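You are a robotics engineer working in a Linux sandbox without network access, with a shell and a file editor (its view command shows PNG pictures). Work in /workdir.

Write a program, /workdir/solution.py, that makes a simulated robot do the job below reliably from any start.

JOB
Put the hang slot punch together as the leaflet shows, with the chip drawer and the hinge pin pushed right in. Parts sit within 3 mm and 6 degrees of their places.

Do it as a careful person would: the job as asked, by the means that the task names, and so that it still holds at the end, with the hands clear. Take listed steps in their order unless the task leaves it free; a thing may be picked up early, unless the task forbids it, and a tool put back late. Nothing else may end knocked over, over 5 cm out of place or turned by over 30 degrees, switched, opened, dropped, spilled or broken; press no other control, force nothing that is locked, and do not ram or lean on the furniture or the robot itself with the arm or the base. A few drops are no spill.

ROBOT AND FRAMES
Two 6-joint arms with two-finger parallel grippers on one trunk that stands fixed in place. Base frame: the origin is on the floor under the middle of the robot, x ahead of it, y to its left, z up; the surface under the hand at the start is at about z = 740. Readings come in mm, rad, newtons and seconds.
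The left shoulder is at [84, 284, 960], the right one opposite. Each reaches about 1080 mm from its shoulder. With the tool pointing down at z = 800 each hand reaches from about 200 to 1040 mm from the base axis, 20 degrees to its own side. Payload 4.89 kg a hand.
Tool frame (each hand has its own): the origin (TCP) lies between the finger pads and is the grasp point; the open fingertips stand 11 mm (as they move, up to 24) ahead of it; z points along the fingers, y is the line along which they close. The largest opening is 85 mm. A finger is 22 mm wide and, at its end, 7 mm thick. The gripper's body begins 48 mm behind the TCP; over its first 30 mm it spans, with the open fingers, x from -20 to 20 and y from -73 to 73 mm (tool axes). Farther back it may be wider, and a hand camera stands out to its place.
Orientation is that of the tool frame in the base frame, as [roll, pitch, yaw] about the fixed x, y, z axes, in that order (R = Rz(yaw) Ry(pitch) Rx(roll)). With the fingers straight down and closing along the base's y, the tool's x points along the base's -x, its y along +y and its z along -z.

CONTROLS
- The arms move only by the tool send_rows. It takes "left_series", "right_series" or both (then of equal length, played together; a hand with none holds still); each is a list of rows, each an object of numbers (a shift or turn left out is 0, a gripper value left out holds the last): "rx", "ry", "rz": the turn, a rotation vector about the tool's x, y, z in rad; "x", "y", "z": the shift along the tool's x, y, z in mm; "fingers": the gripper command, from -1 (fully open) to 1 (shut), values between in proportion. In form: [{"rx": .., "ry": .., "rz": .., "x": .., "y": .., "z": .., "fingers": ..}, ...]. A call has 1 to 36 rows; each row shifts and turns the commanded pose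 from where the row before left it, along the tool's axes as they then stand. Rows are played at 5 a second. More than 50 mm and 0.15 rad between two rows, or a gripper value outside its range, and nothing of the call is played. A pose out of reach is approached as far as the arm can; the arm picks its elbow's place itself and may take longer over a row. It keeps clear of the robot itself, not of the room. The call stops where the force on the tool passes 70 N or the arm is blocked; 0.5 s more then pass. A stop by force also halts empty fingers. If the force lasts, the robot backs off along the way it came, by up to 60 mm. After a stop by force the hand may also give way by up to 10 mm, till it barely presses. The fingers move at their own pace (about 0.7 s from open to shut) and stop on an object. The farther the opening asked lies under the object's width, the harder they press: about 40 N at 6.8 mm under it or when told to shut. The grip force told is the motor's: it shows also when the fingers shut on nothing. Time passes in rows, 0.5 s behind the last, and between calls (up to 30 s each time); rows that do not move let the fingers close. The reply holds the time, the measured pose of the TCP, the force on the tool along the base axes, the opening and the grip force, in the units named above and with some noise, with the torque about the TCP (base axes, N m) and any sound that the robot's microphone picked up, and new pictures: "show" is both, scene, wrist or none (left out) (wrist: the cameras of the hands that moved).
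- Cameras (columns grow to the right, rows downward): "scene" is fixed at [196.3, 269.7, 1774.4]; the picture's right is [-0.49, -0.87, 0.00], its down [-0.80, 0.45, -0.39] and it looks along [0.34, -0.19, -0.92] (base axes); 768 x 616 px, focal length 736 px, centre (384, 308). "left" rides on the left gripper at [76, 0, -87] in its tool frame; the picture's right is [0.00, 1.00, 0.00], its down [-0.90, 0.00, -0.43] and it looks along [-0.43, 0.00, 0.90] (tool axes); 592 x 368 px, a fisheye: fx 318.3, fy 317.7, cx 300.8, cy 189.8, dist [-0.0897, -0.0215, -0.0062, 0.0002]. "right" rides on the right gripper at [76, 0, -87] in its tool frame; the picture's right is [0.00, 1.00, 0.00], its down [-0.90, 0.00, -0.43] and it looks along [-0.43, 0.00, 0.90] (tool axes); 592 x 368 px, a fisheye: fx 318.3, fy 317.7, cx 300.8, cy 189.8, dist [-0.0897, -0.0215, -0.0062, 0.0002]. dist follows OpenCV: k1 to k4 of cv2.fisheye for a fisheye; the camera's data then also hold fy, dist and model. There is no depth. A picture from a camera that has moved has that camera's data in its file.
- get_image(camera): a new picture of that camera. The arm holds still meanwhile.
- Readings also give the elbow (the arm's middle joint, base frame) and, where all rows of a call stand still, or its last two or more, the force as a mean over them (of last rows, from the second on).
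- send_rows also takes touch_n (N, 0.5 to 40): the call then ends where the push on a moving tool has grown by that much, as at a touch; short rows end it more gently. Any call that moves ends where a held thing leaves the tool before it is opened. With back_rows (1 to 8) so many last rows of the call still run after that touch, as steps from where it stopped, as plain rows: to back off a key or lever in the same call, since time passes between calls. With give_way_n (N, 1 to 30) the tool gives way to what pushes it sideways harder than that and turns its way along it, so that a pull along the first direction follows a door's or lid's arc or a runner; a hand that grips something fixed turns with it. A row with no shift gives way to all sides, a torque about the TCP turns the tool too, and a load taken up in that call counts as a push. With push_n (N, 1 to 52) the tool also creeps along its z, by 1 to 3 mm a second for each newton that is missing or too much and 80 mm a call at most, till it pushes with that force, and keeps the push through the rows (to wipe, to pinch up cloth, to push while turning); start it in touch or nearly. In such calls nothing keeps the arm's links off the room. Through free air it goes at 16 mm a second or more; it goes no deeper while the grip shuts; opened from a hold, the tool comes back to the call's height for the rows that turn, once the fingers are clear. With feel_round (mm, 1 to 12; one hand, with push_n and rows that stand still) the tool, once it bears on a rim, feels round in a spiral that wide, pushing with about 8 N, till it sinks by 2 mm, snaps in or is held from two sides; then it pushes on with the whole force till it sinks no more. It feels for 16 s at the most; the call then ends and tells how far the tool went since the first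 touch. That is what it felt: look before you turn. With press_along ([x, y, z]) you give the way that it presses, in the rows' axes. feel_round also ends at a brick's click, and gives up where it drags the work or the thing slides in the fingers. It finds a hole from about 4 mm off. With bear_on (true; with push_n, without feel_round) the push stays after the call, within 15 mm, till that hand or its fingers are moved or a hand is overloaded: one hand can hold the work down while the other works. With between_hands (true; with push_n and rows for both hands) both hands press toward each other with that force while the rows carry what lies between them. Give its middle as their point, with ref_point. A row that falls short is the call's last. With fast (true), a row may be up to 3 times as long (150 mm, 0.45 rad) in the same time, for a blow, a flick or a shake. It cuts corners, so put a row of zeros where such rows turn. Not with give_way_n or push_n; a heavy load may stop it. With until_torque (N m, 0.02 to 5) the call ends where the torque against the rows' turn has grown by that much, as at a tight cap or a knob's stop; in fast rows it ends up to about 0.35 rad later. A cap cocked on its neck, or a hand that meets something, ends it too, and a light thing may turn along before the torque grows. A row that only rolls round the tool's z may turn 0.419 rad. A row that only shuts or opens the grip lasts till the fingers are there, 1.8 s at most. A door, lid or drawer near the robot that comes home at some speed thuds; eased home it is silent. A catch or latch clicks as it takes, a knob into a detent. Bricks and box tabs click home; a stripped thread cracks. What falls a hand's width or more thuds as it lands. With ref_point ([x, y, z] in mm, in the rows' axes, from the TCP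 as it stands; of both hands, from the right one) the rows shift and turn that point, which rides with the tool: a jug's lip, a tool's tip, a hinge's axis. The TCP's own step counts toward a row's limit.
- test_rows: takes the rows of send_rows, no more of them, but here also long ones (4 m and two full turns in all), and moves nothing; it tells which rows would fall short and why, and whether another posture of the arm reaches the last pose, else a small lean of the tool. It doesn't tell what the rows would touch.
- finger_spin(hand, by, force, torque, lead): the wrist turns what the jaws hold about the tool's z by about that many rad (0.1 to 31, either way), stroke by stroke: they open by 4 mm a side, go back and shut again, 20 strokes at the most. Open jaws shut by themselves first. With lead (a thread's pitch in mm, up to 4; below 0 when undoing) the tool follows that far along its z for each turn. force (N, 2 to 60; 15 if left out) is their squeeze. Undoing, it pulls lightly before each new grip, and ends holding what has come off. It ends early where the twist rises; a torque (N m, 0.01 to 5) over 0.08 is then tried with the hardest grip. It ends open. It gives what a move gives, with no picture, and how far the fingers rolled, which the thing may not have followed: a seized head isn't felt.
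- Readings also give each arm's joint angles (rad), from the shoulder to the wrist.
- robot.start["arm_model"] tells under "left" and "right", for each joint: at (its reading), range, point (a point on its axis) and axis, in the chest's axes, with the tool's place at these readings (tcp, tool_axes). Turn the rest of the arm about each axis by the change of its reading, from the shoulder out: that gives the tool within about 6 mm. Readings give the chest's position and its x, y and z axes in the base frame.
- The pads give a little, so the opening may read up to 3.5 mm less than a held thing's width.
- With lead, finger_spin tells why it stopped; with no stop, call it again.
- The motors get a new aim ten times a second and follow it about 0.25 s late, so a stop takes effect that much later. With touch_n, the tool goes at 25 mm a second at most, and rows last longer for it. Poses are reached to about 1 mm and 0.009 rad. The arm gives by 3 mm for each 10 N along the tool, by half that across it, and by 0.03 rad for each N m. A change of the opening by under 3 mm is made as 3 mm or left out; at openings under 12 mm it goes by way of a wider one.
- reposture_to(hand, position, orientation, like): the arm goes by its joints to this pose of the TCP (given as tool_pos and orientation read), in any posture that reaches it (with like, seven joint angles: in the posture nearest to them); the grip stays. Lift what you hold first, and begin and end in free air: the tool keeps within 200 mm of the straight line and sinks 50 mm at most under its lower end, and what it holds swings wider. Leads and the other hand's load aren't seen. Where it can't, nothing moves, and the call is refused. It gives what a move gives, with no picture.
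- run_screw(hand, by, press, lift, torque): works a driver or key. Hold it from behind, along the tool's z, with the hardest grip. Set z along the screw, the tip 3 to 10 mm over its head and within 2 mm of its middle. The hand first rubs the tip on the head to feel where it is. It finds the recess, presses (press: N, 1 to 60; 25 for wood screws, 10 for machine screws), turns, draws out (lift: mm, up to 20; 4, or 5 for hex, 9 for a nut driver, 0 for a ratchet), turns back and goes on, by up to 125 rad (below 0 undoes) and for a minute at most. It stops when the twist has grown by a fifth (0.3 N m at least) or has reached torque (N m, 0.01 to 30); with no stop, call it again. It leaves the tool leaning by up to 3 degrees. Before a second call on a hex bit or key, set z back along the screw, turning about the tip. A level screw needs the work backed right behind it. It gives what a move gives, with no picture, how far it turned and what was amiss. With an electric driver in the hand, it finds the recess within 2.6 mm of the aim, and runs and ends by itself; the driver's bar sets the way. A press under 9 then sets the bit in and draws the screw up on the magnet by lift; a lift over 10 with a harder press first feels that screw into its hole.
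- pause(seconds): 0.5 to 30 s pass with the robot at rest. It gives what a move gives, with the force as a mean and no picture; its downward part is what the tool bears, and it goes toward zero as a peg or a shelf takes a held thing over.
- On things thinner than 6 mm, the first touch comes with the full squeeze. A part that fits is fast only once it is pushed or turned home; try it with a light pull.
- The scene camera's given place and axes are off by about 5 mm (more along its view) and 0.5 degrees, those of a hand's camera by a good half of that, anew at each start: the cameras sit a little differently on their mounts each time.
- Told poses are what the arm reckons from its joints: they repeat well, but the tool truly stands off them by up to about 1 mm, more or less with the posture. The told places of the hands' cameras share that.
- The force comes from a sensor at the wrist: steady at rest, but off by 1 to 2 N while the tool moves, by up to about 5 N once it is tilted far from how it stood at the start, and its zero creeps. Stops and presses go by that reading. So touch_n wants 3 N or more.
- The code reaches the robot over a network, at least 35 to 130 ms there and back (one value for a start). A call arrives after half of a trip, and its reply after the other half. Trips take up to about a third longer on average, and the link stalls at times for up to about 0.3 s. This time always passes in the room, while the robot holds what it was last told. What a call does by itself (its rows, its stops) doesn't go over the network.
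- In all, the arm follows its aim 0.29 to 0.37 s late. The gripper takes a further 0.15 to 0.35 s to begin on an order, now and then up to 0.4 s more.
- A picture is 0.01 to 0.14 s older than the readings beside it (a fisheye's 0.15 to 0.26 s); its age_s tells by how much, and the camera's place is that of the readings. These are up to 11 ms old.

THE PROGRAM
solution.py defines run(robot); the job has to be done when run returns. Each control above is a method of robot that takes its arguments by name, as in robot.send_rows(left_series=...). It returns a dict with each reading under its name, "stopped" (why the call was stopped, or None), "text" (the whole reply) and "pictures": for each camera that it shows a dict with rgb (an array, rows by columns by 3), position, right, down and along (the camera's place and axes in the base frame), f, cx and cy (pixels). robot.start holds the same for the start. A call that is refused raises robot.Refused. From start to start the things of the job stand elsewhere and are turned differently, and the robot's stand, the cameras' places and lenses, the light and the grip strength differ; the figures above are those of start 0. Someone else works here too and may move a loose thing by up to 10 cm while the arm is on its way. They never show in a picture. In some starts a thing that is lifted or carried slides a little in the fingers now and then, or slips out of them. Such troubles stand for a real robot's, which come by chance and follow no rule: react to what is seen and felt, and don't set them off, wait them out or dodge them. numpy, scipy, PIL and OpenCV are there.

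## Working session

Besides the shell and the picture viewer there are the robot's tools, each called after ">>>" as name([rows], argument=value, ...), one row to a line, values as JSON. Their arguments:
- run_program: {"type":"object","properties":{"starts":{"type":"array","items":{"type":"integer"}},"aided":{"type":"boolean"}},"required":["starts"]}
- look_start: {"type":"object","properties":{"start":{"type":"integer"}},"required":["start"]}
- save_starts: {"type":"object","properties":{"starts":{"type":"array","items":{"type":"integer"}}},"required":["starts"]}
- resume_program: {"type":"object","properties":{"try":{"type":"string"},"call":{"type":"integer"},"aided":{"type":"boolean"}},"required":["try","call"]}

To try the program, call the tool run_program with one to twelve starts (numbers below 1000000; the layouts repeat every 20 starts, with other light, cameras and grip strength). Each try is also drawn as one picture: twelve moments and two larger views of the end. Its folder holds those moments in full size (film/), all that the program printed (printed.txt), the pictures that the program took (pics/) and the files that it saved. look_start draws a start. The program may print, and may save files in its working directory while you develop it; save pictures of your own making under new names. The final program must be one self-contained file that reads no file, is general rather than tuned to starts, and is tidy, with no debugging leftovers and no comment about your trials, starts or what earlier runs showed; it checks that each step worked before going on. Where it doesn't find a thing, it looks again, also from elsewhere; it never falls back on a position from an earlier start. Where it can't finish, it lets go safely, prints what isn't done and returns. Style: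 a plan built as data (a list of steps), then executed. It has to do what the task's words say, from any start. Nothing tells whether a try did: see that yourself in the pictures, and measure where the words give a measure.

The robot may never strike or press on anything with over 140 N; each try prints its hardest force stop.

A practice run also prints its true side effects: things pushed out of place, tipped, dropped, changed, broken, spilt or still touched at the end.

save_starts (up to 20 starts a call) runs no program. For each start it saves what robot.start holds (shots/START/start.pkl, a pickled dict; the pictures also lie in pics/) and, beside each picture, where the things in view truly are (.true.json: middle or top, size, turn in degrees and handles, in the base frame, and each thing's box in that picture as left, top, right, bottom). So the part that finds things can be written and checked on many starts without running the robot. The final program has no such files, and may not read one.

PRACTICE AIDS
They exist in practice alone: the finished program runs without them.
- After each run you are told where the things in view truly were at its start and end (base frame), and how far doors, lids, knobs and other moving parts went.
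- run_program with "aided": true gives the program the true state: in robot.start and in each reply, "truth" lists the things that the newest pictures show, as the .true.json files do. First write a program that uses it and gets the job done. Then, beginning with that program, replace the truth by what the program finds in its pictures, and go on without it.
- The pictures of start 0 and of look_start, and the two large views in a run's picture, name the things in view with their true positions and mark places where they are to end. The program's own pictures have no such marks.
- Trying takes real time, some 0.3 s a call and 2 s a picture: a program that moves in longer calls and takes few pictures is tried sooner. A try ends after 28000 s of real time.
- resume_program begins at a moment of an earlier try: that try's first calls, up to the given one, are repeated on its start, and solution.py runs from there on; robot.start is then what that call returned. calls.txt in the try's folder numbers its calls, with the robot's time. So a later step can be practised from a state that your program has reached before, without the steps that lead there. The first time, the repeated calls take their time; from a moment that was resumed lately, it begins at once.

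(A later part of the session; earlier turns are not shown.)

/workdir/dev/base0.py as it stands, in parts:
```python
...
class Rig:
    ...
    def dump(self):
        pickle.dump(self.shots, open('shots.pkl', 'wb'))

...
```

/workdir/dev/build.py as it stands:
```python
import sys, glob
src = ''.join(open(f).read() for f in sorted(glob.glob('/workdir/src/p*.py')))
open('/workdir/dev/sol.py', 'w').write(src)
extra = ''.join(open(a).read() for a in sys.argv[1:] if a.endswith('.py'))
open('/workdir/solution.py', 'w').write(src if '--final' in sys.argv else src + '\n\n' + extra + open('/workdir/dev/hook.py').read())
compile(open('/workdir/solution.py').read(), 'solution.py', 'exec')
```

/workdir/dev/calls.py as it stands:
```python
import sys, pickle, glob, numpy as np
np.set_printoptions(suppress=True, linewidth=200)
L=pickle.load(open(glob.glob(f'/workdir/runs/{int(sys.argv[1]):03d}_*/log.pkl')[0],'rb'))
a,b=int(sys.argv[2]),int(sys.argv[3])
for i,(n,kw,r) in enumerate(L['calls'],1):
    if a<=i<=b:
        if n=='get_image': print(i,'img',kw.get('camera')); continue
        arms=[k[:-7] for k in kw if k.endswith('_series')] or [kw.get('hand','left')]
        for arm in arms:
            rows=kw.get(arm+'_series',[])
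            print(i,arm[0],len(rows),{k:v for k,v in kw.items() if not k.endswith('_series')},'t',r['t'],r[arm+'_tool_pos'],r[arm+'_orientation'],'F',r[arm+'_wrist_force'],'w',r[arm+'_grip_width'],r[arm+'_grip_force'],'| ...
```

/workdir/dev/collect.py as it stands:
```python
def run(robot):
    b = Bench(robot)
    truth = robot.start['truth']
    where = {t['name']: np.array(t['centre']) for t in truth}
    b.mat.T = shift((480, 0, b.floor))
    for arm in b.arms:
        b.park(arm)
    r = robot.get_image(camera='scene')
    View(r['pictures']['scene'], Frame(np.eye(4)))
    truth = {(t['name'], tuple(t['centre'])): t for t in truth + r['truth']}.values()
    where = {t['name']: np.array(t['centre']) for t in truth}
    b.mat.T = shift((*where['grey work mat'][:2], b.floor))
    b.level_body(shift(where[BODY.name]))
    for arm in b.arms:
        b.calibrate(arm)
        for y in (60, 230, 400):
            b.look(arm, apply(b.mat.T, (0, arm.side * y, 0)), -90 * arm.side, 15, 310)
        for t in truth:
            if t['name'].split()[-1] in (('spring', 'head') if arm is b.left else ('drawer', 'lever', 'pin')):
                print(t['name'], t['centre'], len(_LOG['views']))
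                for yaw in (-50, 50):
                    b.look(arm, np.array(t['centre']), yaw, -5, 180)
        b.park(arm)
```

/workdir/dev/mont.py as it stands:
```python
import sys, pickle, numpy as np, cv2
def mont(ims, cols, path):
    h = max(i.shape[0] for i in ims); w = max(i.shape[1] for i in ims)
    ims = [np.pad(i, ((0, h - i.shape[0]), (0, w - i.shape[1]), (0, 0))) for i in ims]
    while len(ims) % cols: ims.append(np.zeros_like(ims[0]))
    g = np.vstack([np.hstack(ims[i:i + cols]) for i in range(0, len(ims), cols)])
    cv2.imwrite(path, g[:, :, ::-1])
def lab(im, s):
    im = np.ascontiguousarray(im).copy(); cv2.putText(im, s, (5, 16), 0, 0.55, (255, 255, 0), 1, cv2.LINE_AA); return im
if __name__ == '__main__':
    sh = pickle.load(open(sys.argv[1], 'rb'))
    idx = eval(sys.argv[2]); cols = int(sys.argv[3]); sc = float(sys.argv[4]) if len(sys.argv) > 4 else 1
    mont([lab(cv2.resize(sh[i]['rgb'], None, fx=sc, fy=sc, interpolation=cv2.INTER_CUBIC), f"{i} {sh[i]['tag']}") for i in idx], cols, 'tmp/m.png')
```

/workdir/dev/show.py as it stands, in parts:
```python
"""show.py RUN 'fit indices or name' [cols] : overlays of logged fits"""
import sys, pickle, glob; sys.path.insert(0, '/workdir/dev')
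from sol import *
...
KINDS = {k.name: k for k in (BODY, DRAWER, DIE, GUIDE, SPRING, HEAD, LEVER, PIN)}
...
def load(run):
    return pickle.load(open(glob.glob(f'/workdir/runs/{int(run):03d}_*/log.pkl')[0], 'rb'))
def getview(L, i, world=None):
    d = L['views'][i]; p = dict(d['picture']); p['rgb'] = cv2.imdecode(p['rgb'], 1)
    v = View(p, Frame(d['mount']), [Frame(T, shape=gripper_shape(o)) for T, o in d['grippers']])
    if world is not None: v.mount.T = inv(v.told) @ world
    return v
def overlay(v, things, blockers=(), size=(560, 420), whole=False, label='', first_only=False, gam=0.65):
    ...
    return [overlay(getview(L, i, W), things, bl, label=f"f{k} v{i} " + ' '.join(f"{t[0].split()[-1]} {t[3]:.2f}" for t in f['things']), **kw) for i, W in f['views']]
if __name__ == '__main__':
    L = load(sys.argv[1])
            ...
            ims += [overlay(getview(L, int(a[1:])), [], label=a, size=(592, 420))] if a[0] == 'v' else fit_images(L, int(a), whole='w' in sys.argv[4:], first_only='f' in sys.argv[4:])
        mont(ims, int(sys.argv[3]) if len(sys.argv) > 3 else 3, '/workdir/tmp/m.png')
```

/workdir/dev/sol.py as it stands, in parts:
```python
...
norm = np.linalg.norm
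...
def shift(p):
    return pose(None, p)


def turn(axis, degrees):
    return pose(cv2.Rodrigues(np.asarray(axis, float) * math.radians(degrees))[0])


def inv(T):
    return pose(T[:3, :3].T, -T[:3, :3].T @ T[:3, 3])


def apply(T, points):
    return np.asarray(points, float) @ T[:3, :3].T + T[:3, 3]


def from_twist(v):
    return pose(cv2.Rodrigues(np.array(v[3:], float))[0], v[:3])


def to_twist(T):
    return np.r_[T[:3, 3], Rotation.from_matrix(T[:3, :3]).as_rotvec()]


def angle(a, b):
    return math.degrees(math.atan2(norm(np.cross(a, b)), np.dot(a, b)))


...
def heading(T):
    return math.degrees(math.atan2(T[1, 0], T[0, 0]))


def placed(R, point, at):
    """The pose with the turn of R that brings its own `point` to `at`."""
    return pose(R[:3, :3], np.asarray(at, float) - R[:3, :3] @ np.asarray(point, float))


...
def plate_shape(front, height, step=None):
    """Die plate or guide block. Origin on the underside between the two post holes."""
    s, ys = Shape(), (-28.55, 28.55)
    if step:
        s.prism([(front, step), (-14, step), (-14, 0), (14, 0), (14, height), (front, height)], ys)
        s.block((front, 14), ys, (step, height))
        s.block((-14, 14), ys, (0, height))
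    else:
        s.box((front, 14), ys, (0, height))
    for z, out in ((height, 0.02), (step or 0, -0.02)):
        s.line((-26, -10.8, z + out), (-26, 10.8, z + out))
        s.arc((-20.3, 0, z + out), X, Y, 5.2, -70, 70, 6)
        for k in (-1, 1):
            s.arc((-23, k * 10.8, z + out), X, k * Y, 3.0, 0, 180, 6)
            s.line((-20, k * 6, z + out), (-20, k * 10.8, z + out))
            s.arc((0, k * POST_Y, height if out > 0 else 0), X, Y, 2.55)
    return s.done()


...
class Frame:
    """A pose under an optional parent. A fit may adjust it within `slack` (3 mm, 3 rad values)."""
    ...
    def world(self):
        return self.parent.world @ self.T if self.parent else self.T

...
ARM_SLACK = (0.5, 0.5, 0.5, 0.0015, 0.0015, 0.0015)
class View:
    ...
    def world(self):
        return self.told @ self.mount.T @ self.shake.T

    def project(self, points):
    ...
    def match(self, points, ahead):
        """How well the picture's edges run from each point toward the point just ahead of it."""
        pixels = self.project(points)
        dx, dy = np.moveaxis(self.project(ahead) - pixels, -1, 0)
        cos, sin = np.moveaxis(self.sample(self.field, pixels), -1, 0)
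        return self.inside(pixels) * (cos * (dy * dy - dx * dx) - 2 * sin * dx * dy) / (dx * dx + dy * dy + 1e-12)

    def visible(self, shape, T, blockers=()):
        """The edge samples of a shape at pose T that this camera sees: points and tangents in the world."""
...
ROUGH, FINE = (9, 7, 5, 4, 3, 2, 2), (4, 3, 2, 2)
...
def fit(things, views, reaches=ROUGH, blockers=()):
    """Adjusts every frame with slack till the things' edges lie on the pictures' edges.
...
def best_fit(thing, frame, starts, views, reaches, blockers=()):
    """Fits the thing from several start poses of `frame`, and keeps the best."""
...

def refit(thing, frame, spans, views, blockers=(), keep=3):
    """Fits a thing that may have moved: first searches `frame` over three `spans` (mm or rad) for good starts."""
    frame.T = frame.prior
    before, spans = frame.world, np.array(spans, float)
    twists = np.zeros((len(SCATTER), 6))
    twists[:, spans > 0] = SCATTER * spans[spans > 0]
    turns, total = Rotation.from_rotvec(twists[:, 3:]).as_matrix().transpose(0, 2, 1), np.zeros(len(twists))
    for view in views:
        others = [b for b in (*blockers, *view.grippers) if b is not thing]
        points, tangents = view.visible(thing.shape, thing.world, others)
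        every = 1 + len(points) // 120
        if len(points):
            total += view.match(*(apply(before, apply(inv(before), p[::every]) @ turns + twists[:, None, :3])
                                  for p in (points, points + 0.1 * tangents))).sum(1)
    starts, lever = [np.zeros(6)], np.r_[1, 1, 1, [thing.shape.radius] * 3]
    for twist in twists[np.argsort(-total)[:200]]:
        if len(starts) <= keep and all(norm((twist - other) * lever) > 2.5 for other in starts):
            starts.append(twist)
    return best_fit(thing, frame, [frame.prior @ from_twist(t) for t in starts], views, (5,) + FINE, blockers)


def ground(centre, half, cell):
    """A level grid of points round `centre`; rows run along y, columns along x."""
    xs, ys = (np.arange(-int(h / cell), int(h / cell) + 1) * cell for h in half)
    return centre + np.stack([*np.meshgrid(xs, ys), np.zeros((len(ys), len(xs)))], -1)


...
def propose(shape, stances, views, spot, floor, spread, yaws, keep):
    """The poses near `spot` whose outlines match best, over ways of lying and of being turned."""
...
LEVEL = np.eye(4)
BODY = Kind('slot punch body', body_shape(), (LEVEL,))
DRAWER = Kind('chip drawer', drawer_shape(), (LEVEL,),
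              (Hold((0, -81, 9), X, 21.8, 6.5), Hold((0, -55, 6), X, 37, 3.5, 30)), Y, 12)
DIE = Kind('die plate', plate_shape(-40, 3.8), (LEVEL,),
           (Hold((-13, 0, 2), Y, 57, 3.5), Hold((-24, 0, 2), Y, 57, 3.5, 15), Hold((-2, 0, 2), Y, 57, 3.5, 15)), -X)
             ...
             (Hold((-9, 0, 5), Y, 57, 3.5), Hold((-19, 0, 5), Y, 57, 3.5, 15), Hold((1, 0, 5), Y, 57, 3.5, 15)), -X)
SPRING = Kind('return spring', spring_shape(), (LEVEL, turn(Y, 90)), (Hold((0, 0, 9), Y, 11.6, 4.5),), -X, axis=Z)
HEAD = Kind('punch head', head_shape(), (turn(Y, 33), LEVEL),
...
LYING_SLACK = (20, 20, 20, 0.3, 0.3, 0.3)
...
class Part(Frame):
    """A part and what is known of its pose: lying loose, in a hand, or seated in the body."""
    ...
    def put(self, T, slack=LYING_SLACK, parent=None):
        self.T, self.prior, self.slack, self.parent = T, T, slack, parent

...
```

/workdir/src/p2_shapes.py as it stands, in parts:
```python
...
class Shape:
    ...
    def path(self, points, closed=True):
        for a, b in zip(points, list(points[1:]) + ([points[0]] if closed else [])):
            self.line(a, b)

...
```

```bash
cd /workdir; head -60 tmp/top.txt | cut -c1-200; ls -la --time-style=full-iso runs/*/printed.txt | tail -4
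```

```text
11:35:08
agent     2039 33.3  0.1   7112  4208 ?        R    11:35   0:00 ps aux --sort=-%cpu
root         1  0.3  0.3  65100 12924 ?        S<Ll 10:09   0:19 /process_api --firecracker-init --addr 0.0.0.0:2024 --max-ws-buffer-size 32768 --block-local-co
002_start0 003_start13 004_start13 005_start13 006_start13 007_start13 
11:35:28
root         1  0.3  0.3  65152 12928 ?        S<Ll 10:09   0:19 /process_api --firecracker-init --addr 0.0.0.0:2024 --max-ws-buffer-size 32768 --block-local-co
root      1478  0.3  0.0      0     0 ?        I    10:50   0:10 [kdamond.0]
002_start0 003_start13 004_start13 005_start13 006_start13 007_start13 
11:35:48
agent     2092 50.0  0.1   7112  4200 ?        R    11:35   0:00 ps aux --sort=-%cpu
002_start0 003_start13 004_start13 005_start13 006_start13 007_start13 008_start0 008_start10 008_start11 008_start6 
11:36:08
002_start0 003_start13 004_start13 005_start13 006_start13 007_start13 008_start0 008_start10 008_start11 008_start6 
11:36:28
002_start0 003_start13 004_start13 005_start13 006_start13 007_start13 008_start0 008_start10 008_start11 008_start6 
11:36:48
002_start0 003_start13 004_start13 005_start13 006_start13 007_start13 008_start0 008_start10 008_start11 008_start6 
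11:37:08
002_start0 003_start13 004_start13 005_start13 006_start13 007_start13 008_start0 008_start10 008_start11 008_start6 
11:37:28
002_start0 003_start13 004_start13 005_start13 006_start13 007_start13 008_start0 008_start10 008_start11 008_start6 
11:37:48
002_start0 003_start13 004_start13 005_start13 006_start13 007_start13 008_start0 008_start10 008_start11 008_start6 
11:38:08
002_start0 003_start13 004_start13 005_start13 006_start13 007_start13 008_start0 008_start10 008_start11 008_start6 
11:38:28
002_start0 003_start13 004_start13 005_start13 006_start13 007_start13 008_start0 008_start10 008_start11 008_start6 
11:38:48
agent     2160 50.0  0.1   7112  4224 ?        R    11:38   0:00 ps aux --sort=-%cpu
002_start0 003_start13 004_start13 005_start13 006_start13 007_start13 008_start0 008_start10 008_start11 008_start6 
-rw-r--r-- 1 agent agent  517 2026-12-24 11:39:08.502142629 +0000 runs/008_start0/printed.txt
-rw-r--r-- 1 agent agent  519 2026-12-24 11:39:09.150142600 +0000 runs/008_start10/printed.txt
-rw-r--r-- 1 agent agent  517 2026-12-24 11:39:10.738142528 +0000 runs/008_start11/printed.txt
-rw-r--r-- 1 agent agent  518 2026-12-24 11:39:06.582142715 +0000 runs/008_start6/printed.txt
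```

```bash
cd /workdir && pkill -f "seq 1 60"
python3 - <<'E'
import re
p='dev/show.py'; s=open(p).read()
s=s.replace("""    return pickle.load(open(glob.glob(f'/workdir/runs/{int(run):03d}_*/log.pkl')[0], 'rb'))""","""    r, _, st = str(run).partition('_')
    return pickle.load(open(glob.glob(f'/workdir/runs/{int(r):03d}_start{st or "*"}/log.pkl')[0], 'rb'))""")
open(p,'w').write(s)
p='dev/calls.py'; s=open(p).read()
s=s.replace("""L=pickle.load(open(glob.glob(f'/workdir/runs/{int(sys.argv[1]):03d}_*/log.pkl')[0],'rb'))""","""r, _, st = sys.argv[1].partition('_')
L=pickle.load(open(glob.glob(f'/workdir/runs/{int(r):03d}_start{st or "*"}/log.pkl')[0],'rb'))""")
open(p,'w').write(s)
E
cat > tmp/t7.py <<'E'
import sys; sys.path.insert(0,'/workdir/dev')
from show import *
for run in ('8_0','8_11','8_10','8_6'):
    L=load(run)
    for k in (1,3):
        f=L['fits'][k]
        for ms,bz,sh in ((3.5,1,.5),(30,30,.5),(30,.1,.5)):
            views=[getview(L,i) for i,_ in f['views']]; m=Frame(np.eye(4),(2.5,2.5,ms,.005,.005,.005))
            for v in views: v.mount=m
            b=Part(BODY); T=f['things'][0][2].copy(); T[2,3]=746; b.put(T,(10,10,bz,.003,.003,.2))
            fit([b],views,(12,10,8)+ROUGH+FINE)
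            print(run,k,ms,bz,to_twist(m.T).round(4),to_twist(b.T).round(2)[:3],round(b.score,3),[to_twist(v.shake.T)[:3].round(1).tolist() for v in views])
L=load('8_6')
mont([lab(getview(L,i).rgb,str(i)) for i in (0,5,6,7,18,19,20,8,9)],3,'tmp/m.png')
E
python3 tmp/t7.py
```

```text
8_0 1 3.5 1 [ 0.7026  0.0182  3.8903  0.0007 -0.0037  0.0004] [574.25  84.02 746.08] 0.833 [[0.0, 0.1, 0.3], [-0.0, -0.1, -0.1], [-0.0, 0.1, -0.2], [0.1, -0.1, 0.0]]
8_0 1 30 30 [ 0.664  -0.1115  4.1834  0.0007 -0.0037  0.0004] [574.22  83.96 745.77] 0.834 [[-0.0, 0.1, 0.3], [-0.0, -0.0, -0.0], [-0.0, 0.1, -0.2], [0.1, -0.1, -0.0]]
8_0 1 30 0.1 [ 0.6916 -0.0107  3.9775  0.0007 -0.0037  0.0004] [574.25  84.   746.  ] 0.834 [[-0.0, 0.1, 0.3], [-0.0, -0.1, -0.1], [-0.0, 0.1, -0.2], [0.1, -0.1, -0.0]]
8_0 3 3.5 1 [ 1.3186 -1.043  -3.3741 -0.0025  0.0009  0.0008] [573.15  84.77 745.82] 0.781 [[0.0, -0.1, 0.3], [0.1, -0.0, -0.1], [-0.0, 0.0, -0.1], [-0.0, 0.1, -0.2]]
8_0 3 30 30 [ 1.3081 -1.0069 -3.4715 -0.0024  0.0009  0.0007] [573.16  84.75 745.91] 0.781 [[0.0, -0.1, 0.3], [0.0, -0.1, -0.0], [-0.0, 0.0, -0.1], [-0.0, 0.1, -0.2]]
8_0 3 30 0.1 [ 1.2974 -0.9673 -3.5555 -0.0025  0.0009  0.0007] [573.17  84.74 746.  ] 0.781 [[0.0, -0.1, 0.3], [0.0, -0.1, -0.1], [-0.0, 0.0, -0.1], [0.0, 0.1, -0.2]]
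8_11 1 3.5 1 [-0.2504  1.9865  2.4169 -0.0053  0.006   0.0018] [573.71 -15.79 745.8 ] 0.824 [[0.1, -0.1, -0.1], [-0.0, -0.1, -0.0], [0.0, 0.1, 0.0], [-0.1, 0.1, 0.1]]
8_11 1 30 30 [-0.3162  1.7659  2.8958 -0.0052  0.006   0.0018] [573.64 -15.87 745.28] 0.823 [[0.0, -0.1, -0.1], [-0.0, 0.1, 0.0], [0.0, 0.1, -0.0], [-0.0, 0.0, 0.1]]
8_11 1 30 0.1 [-0.2297  2.0675  2.2699 -0.0053  0.006   0.0018] [573.74 -15.76 745.99] 0.824 [[0.1, -0.1, -0.1], [-0.0, -0.1, -0.0], [0.0, 0.2, -0.0], [-0.1, 0.1, 0.1]]
8_11 3 3.5 1 [ 0.8298 -1.8668  0.7389  0.0031  0.0057 -0.0004] [573.02 -16.99 746.33] 0.8 [[-0.1, -0.1, 0.1], [0.1, 0.1, -0.0], [0.0, -0.1, 0.1], [-0.0, 0.0, -0.1]]
8_11 3 30 30 [ 0.7797 -1.6831  0.3753  0.0031  0.0058 -0.0004] [573.08 -17.06 746.74] 0.8 [[-0.1, -0.0, 0.1], [0.1, -0.0, -0.1], [0.0, -0.1, 0.1], [0.0, 0.1, -0.1]]
8_11 3 30 0.1 [ 0.8697 -2.0082  1.0313  0.0031  0.0057 -0.0004] [572.98 -16.93 746.  ] 0.8 [[-0.1, -0.1, 0.1], [0.1, 0.1, -0.0], [0.0, -0.1, 0.1], [-0.0, 0.0, -0.1]]
8_10 1 3.5 1 [ 0.2927 -0.8996 -4.246   0.0012 -0.0014  0.0031] [574.57  83.25 746.21] 0.63 [[0.2, 0.4, 0.0], [0.4, 0.3, 0.1], [-0.5, -0.2, 0.2], [-0.1, -0.5, -0.4]]
8_10 1 30 30 [ 0.3806 -0.5744 -4.9573  0.0012 -0.0014  0.003 ] [574.66  83.37 746.98] 0.63 [[0.3, 0.5, 0.1], [0.4, 0.1, 0.1], [-0.4, -0.1, 0.2], [-0.2, -0.4, -0.4]]
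8_10 1 30 0.1 [ 0.2691 -0.9836 -4.0983  0.0013 -0.0014  0.0031] [574.54  83.21 746.01] 0.63 [[0.2, 0.4, 0.0], [0.4, 0.3, 0.2], [-0.5, -0.2, 0.2], [-0.1, -0.5, -0.4]]
8_10 3 3.5 1 [ 0.175   1.2917  2.4031 -0.0004  0.002   0.0013] [573.94  82.26 746.42] 0.742 [[0.1, -0.1, 0.0], [0.1, 0.1, 0.2], [-0.1, 0.0, -0.2], [-0.1, 0.0, 0.0]]
8_10 3 30 30 [ 0.133   1.4502  2.0952 -0.0004  0.002   0.0013] [573.99  82.2  746.78] 0.742 [[0.0, -0.0, 0.0], [0.1, -0.0, 0.2], [-0.1, 0.1, -0.2], [-0.1, 0.1, 0.0]]
8_10 3 30 0.1 [ 0.2231  1.1136  2.7853 -0.0004  0.002   0.0014] [573.9   82.33 746.01] 0.742 [[0.1, -0.1, -0.0], [0.2, 0.2, 0.2], [-0.1, -0.0, -0.2], [-0.1, -0.0, 0.0]]
8_6 1 3.5 1 [-3.3255 -0.1989  0.5658 -0.0045  0.0036  0.0029] [523.93  83.59 746.02] 0.825 [[0.1, 0.1, 0.0], [-0.0, -0.1, 0.2], [-0.1, 0.0, -0.1], [-0.1, -0.0, -0.1]]
8_6 1 30 30 [-3.3318 -0.2143  0.6014 -0.0045  0.0036  0.0029] [523.93  83.58 745.99] 0.825 [[0.1, 0.1, 0.0], [-0.0, -0.1, 0.2], [-0.1, 0.0, -0.1], [-0.1, -0.0, -0.1]]
8_6 1 30 0.1 [-3.3292 -0.206   0.5843 -0.0045  0.0036  0.0029] [523.93  83.59 746.01] 0.825 [[0.1, 0.1, 0.0], [-0.0, -0.1, 0.2], [-0.1, 0.0, -0.1], [-0.1, -0.0, -0.1]]
8_6 3 3.5 1 [ 0.353  -1.0963  2.2691  0.0004  0.0019 -0.0015] [524.27  85.28 746.19] 0.769 [[0.1, -0.0, -0.1], [-0.2, -0.0, 0.1], [-0.0, 0.1, -0.1], [0.1, -0.0, 0.1]]
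8_6 3 30 30 [ 0.3502 -1.0813  2.2534  0.0003  0.0019 -0.0015] [524.28  85.28 746.22] 0.769 [[0.1, -0.0, -0.1], [-0.2, -0.1, 0.1], [-0.0, 0.1, -0.1], [0.1, -0.0, 0.1]]
8_6 3 30 0.1 [ 0.3763 -1.1735  2.4456  0.0004  0.0019 -0.0015] [524.25  85.32 746.  ] 0.769 [[0.1, -0.1, -0.1], [-0.2, 0.0, 0.1], [-0.0, 0.1, -0.1], [0.1, -0.1, 0.1]]
```

View /workdir/tmp/m.png

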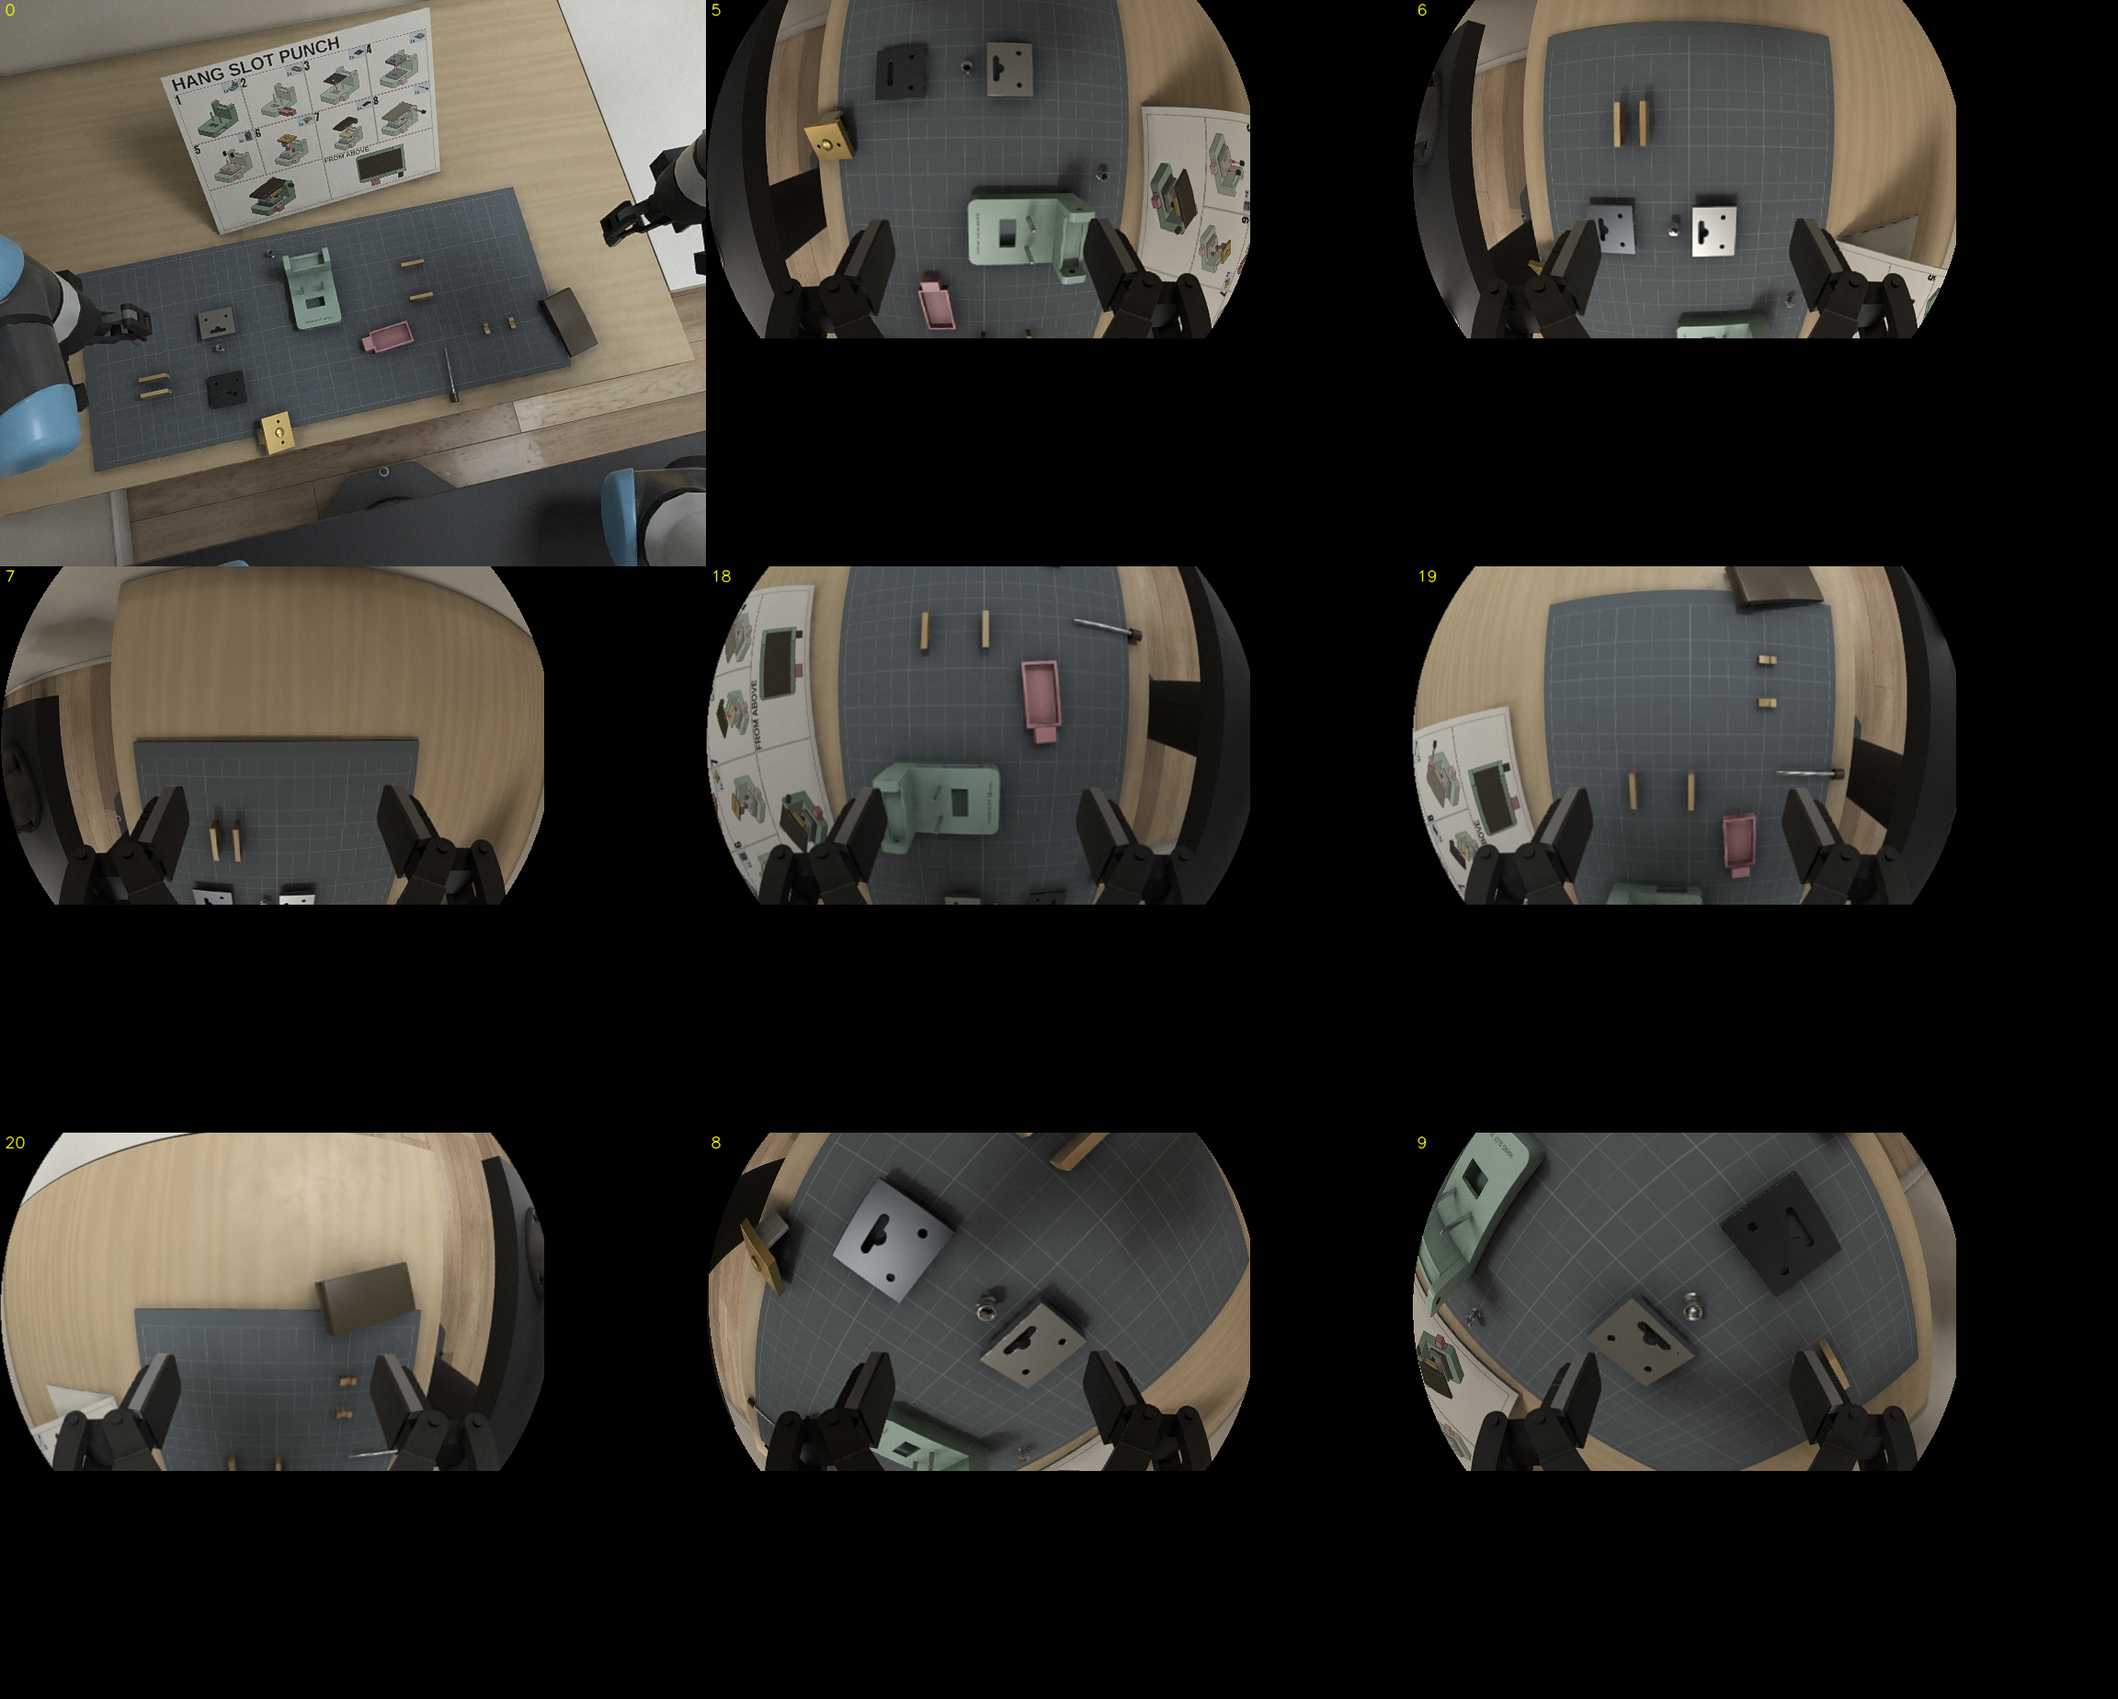

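```bash
cd /workdir && python3 - <<'E'
p='src/p3_vision.py'; s=open(p).read()
a=s.index('def refit('); b=s.index('def ground(')
s=s[:a]+'''def refit(thing, frame, spans, views, blockers=(), keep=3):
    """Fits a thing that may have moved: first searches `frame` over `spans` (3 mm, 3 rad values) for good starts."""
    frame.T = frame.prior
    before, spans, random = frame.world, np.array(spans, float), np.random.default_rng(0)
    samples = []
    for view in views:
        others = [b for b in (*blockers, *view.grippers) if b is not thing]
        points, tangents = view.visible(thing.shape, thing.world, others)
        if len(points):
            every = 1 + len(points) // 110
            samples.append((view, [apply(inv(before), p[::every]) for p in (points, points + 0.1 * tangents)]))
    twists = random.uniform(-1, 1, (1200, 6)) * spans
    for jitter in (0.2, 0.1, 0.05, 0):
        turns, total = Rotation.from_rotvec(twists[:, 3:]).as_matrix().transpose(0, 2, 1), np.zeros(len(twists))
        for view, pair in samples:
            total += view.match(*(apply(before, p @ turns + twists[:, None, :3]) for p in pair)).sum(1)
        elite = twists[np.argsort(-total)[:50]]
        twists = np.repeat(elite, 10, 0) + random.normal(0, jitter, (500, 6)) * spans
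    starts, lever = [np.zeros(6)], np.r_[1, 1, 1, [thing.shape.radius] * 3]
    for twist in elite:
        if len(starts) <= keep and all(norm((twist - other) * lever) > 2.5 for other in starts):
            starts.append(twist)
    return best_fit(thing, frame, [frame.prior @ from_twist(t) for t in starts], views, (5,) + FINE, blockers)


'''+s[b:]
import re
s=re.sub(r"SCATTER = .*\n","",s)
open(p,'w').write(s)
E
python3 dev/build.py
cat > dev/bench.py <<'E'
import sys, time; sys.path.insert(0,'/workdir/dev')
from show import *
import sol
def calib(L, idx, T0):
    views=[getview(L,i) for i in idx]; m=Frame(np.eye(4))
    for v in views: v.mount=m
    b=Part(BODY); T0=placed(turn(Z,heading(T0)),(0,0,0),(*T0[:2,3],746))
    for v in views:
        b.put(T0,(10,10,10,.05,.05,.2)); v.shake.slack=None
        refit(b,b,(12,12,6,0,0,.05),[v])
        v.shake.T=inv(v.world)@T0@inv(b.T)@v.world; v.shake.slack=ARM_SLACK
    m.slack=(2.5,2.5,3.5,.005,.005,.005); b.put(T0,(10,10,.7,.003,.003,.2))
    fit([b],views,(3,)+FINE); m.slack=None
    return m,b
def cases():
    out=[]
    for st in (0,11,10,6):
        L=load(f'8_{st}'); lines=open(f'/workdir/runs/008_start{st}/printed.txt').read().split('\n')
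        ms={}
        for k,name in ((1,'l'),(3,'r')):
            f=L['fits'][k]; m,b=calib(L,[i for i,_ in f['views']],f['things'][0][2]); ms[name]=m
            print(st,name,to_twist(m.T).round(4),to_twist(b.T).round(3),round(b.score,2))
        for line in lines:
            if '[' in line and not line.startswith('mount'):
                name=line[:line.index('[')].strip(); c=np.array(eval(line[line.index('['):line.index(']')+1])); i=int(line.split()[-1])
                tr=[t for t in L['views'][i]['truth'] if t['name']==name]; t=min(tr,key=lambda t:norm(t['centre']-c))
                out.append((f'8_{st}',(i,i+1),name,t,ms['l' if i<14 else 'r'].T))
    L=load(7)
    m,_=calib(L,[0,1,2,3],L['fits'][1]['things'][0][2])
    for idx,name,c in (((16,17),'die plate',(444,154,756)),((22,23),'guide block',(558,154,757)),((28,29),'return spring',(650,261,754)),((49,50),'return spring',(447,213,754))):
        out.append(('7',idx,name,dict(centre=c,yaw=0,tilt=0),m.T))
    return out
if __name__=='__main__':
    pickle.dump(cases(),open('/workdir/tmp/cases.pkl','wb'))
E
time python3 dev/bench.py
cat > tmp/t8.py <<'E'
import sys, time; sys.path.insert(0,'/workdir/dev')
from show import *
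C=pickle.load(open('tmp/cases.pkl','rb')); LL={}; ims=[]
for run,idx,name,t,m in C:
    L=LL.setdefault(run,None) or load(run); LL[run]=L
    views=[getview(L,i) for i in idx]
    for v in views: v.mount.T=m
    kind=KINDS[name]; p=Part(kind); c=np.array(t['centre'],float); t0=time.time()
    if kind is SPRING: continue
    starts=propose(p.shape,kind.stances,views,c+(5,-5,0),746,25,range(0,360,10),5)
    p.put(LEVEL); best_fit(p,p,starts,views,ROUGH); s1=p.score; e1=p.centre-c; t1=time.time()
    mid=Frame(shift(p.centre),LYING_SLACK); p.put(inv(mid.T)@p.T,None,mid)
    refit(p,mid,(5,5,9,.15,.15,.1),views)
    print(run,name[-6:],round(s1,2),e1.round(1),'->',round(p.score,2),(p.centre-c).round(1),'tilt',round(angle(p.world[:3,2],Z)),t['tilt'],round(t1-t0,1),round(time.time()-t1,1))
    ims.append(overlay(views[0],[p],size=(330,260),label=f'{run} {p.score:.2f}'))
mont(ims,6,'tmp/m.png')
E
python3 tmp/t8.py
```

```text
0 l [ 0.7131  0.0273  3.9038  0.0009 -0.0038 -0.0003] [574.19   83.976 746.052   0.001  -0.002   0.002] 0.83
0 r [ 1.3269 -1.0165 -3.4289 -0.0025  0.0008  0.0006] [573.172  84.744 745.885   0.002  -0.001  -0.001] 0.78
11 l [-0.2863  2.0082  2.3607 -0.0054  0.0063  0.0022] [573.756 -15.729 745.87   -0.      0.001   0.003] 0.82
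11 r [ 0.799  -1.9217  0.8353  0.0031  0.006  -0.0001] [572.98  -16.929 746.21    0.001  -0.001  -0.   ] 0.8
10 l [ 1.429  -1.5981 -4.2666  0.0008 -0.0021  0.0008] [573.613  83.831 745.999  -0.001  -0.      0.003] 0.75
10 r [ 0.1878  1.2246  2.5407 -0.0004  0.002   0.0014] [573.921  82.288 746.262   0.001  -0.001  -0.   ] 0.74
6 l [-3.404  -0.1716  0.5783 -0.0043  0.004   0.0028] [523.926  83.638 746.007  -0.001  -0.001  -0.001] 0.82
6 r [ 0.4031 -1.098   2.327   0.0005  0.0016 -0.0014] [524.25   85.279 746.116   0.002  -0.     -0.001] 0.77
8_0 h head 0.47 [-0.9 -0.9  2.4] -> 0.74 [ 0.5 -0.5 -0.7] tilt 32 33 1.3 1.0
8_0 drawer 0.49 [-1.3  0.1 -0.4] -> 0.49 [-1.3  0.2 -0.4] tilt 0 0 1.3 1.1
8_0  lever 0.75 [-1.   0.5  0.1] -> 0.75 [-1.   0.5  0.1] tilt 8 8 1.4 1.1
8_0 ge pin 0.75 [-0.5  1.   0.1] -> 0.76 [-0.5  0.9  0.1] tilt 7 3 1.2 1.0
8_11 h head 0.71 [ 0.   0.1 -1.1] -> 0.72 [ 0.   0.1 -1.1] tilt 33 33 1.3 0.5
8_11 drawer 0.75 [-16.2  -2.    0.7] -> 0.75 [-16.2  -2.    0.8] tilt 0 0 0.7 1.0
8_11  lever 0.64 [-0.3 -1.   0.2] -> 0.68 [-0.4 -1.1  0.5] tilt 9 8 1.0 1.3
8_11 ge pin 0.41 [-1.5  0.4  0. ] -> 0.59 [-0.7 -0.7 -1.1] tilt 8 3 1.2 1.0
8_10 h head 0.62 [ 0.  -0.2 -1.1] -> 0.62 [ 0.  -0.2 -1.1] tilt 4 4 1.7 1.2
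8_10 drawer 0.83 [-0.4 -1.5  0.7] -> 0.83 [-0.4 -1.5  0.7] tilt 0 0 0.8 0.5
8_10  lever 0.7 [-0.4 -2.   0.4] -> 0.7 [-0.4 -2.   0.4] tilt 12 12 0.7 0.5
8_10 ge pin 0.57 [ 0.9 -1.9 -0.4] -> 0.74 [ 0.4 -1.5  0.7] tilt 4 9 0.6 0.5
8_6 h head 0.79 [ 0.3  0.3 -1.5] -> 0.79 [ 0.3  0.3 -1.5] tilt 34 34 1.0 0.4
8_6 drawer 0.79 [0.1 1.3 0.4] -> 0.86 [0.1 1.4 0.4] tilt 0 0 0.9 0.7
8_6  lever 0.73 [-0.3  1.5  0.8] -> 0.78 [-0.3  1.3  0.7] tilt 11 11 0.6 0.6
8_6 ge pin 0.42 [ 0.7 -2.5  1.1] -> 0.73 [0.9 1.  0.1] tilt 9 15 0.5 0.5
7  plate 0.71 [ 0.6  0.  -0.3] -> 0.71 [ 0.6  0.1 -0.2] tilt 0 0 0.6 0.5
7  block 0.55 [ 2.7 -0.8 -5.3] -> 0.67 [ 0.3 -0.1 -0. ] tilt 0 0 0.5 0.5
real	0m26.135s
user	0m15.813s
sys	0m0.608s
```

View /workdir/tmp/m.png

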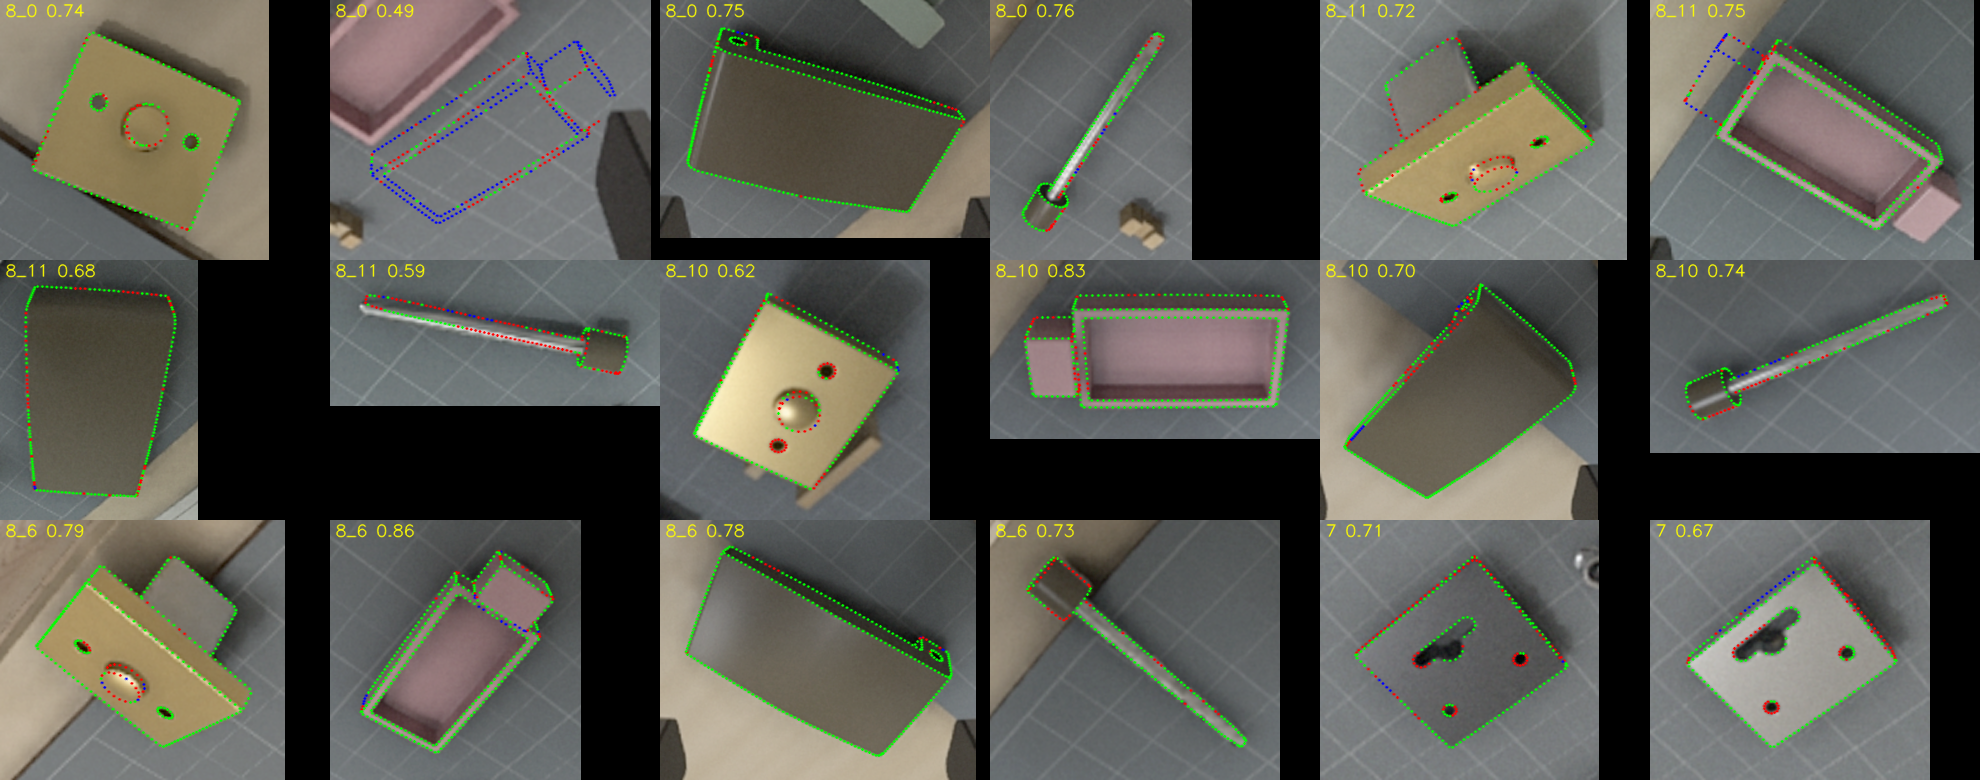

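```bash
cd /workdir && cat > tmp/t9.py <<'E'
import sys, time; sys.path.insert(0,'/workdir/dev')
from show import *
C=pickle.load(open('tmp/cases.pkl','rb')); LL={}; ims=[]
for run,idx,name,t,m in C:
    L=LL.setdefault(run,None) or load(run); LL[run]=L
    views=[getview(L,i) for i in idx]
    for v in views: v.mount.T=m
    kind=KINDS[name]; p=Part(kind); c=np.array(t['centre'],float); t0=time.time()
    if kind is DRAWER and run=='8_11':
        for T in propose(p.shape,kind.stances,views,c+(5,-5,0),746,25,range(0,360,10),5):
            p.put(T); e=p.centre-c; best_fit(p,p,[T],views,ROUGH); print(round(heading(T)),e.round(1),round(p.score,2),(p.centre-c).round(1))
    if kind is DRAWER and run=='8_0':
        for i in range(17,24): print(i,[x['centre'] for x in L['views'][i]['truth'] if x['name']==name], L['views'][i]['picture'].get('age_s'))
    if kind is SPRING:
        for v in views:
            q=v.project(c).astype(int); r=24
            im=v.rgb[q[1]-r:q[1]+r,q[0]-r:q[0]+r]
            ims.append(lab((255*(cv2.resize(im,(280,280),interpolation=cv2.INTER_CUBIC)/255.)**.7).astype(np.uint8),run))
mont(ims,7,'tmp/m.png')
E
python3 tmp/t9.py; python3 dev/calls.py 8_0 38 48 | cut -c1-120
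```

```text
17 [[408.0, -100.0, 754.0]] 0.187
18 [[408.0, -100.0, 754.0]] 0.208
19 [[408.0, -100.0, 754.0]] 0.203
20 [[408.0, -100.0, 754.0]] 0.212
21 [[466.0, -117.0, 754.0]] 0.196
22 [[466.0, -117.0, 754.0]] 0.185
23 [[466.0, -117.0, 754.0]] 0.185
90 [-0.8 -0.4 -0.1] 0.69 [-0.5 -0.7 -0.1]
-90 [-15.8  -1.5  -0.1] 0.75 [-16.2  -2.    0.7]
110 [-3.1  3.1 -0.1] 0.23 [-2.9  2.8 -0.1]
-70 [-13.5  -6.2  -0.1] 0.27 [-13.5  -5.7  -0.6]
70 [ 0.4  0.8 -0.1] 0.21 [ 0.7  0.6 -0.3]
38 img right
39 r 28 {} t 93.3 [532.8, 18.0, 947.1] [-3.14, -0.26, -1.571] F [-0.2, 1.0, -0.2] w 85.2 0.1 | oF [0.6, 0.8, 0.1] 
40 img right
41 r 7 {} t 95.6 [532.9, -152.3, 947.6] [-3.14, -0.258, -1.571] F [0.2, 0.1, 0.2] w 85.2 0.0 | oF [0.3, 0.6, -0.7] 
42 img right
43 r 7 {} t 97.9 [533.2, -322.8, 947.8] [-3.14, -0.26, -1.571] F [0.6, 1.1, 0.2] w 85.2 0.1 | oF [0.3, 0.1, -0.8] 
44 img right
45 r 26 {} t 104.0 [403.5, -94.6, 828.9] [3.142, 0.087, 2.269] F [0.0, 1.2, 0.3] w 85.2 0.0 | oF [-0.5, 0.3, -0.1] 
46 img right
47 r 20 {} t 108.9 [403.5, -106.8, 829.1] [-3.138, 0.087, -2.267] F [-0.1, 1.8, -0.7] w 85.2 0.0 | oF [0.1, 0.0, 0.4] 
48 img right
```

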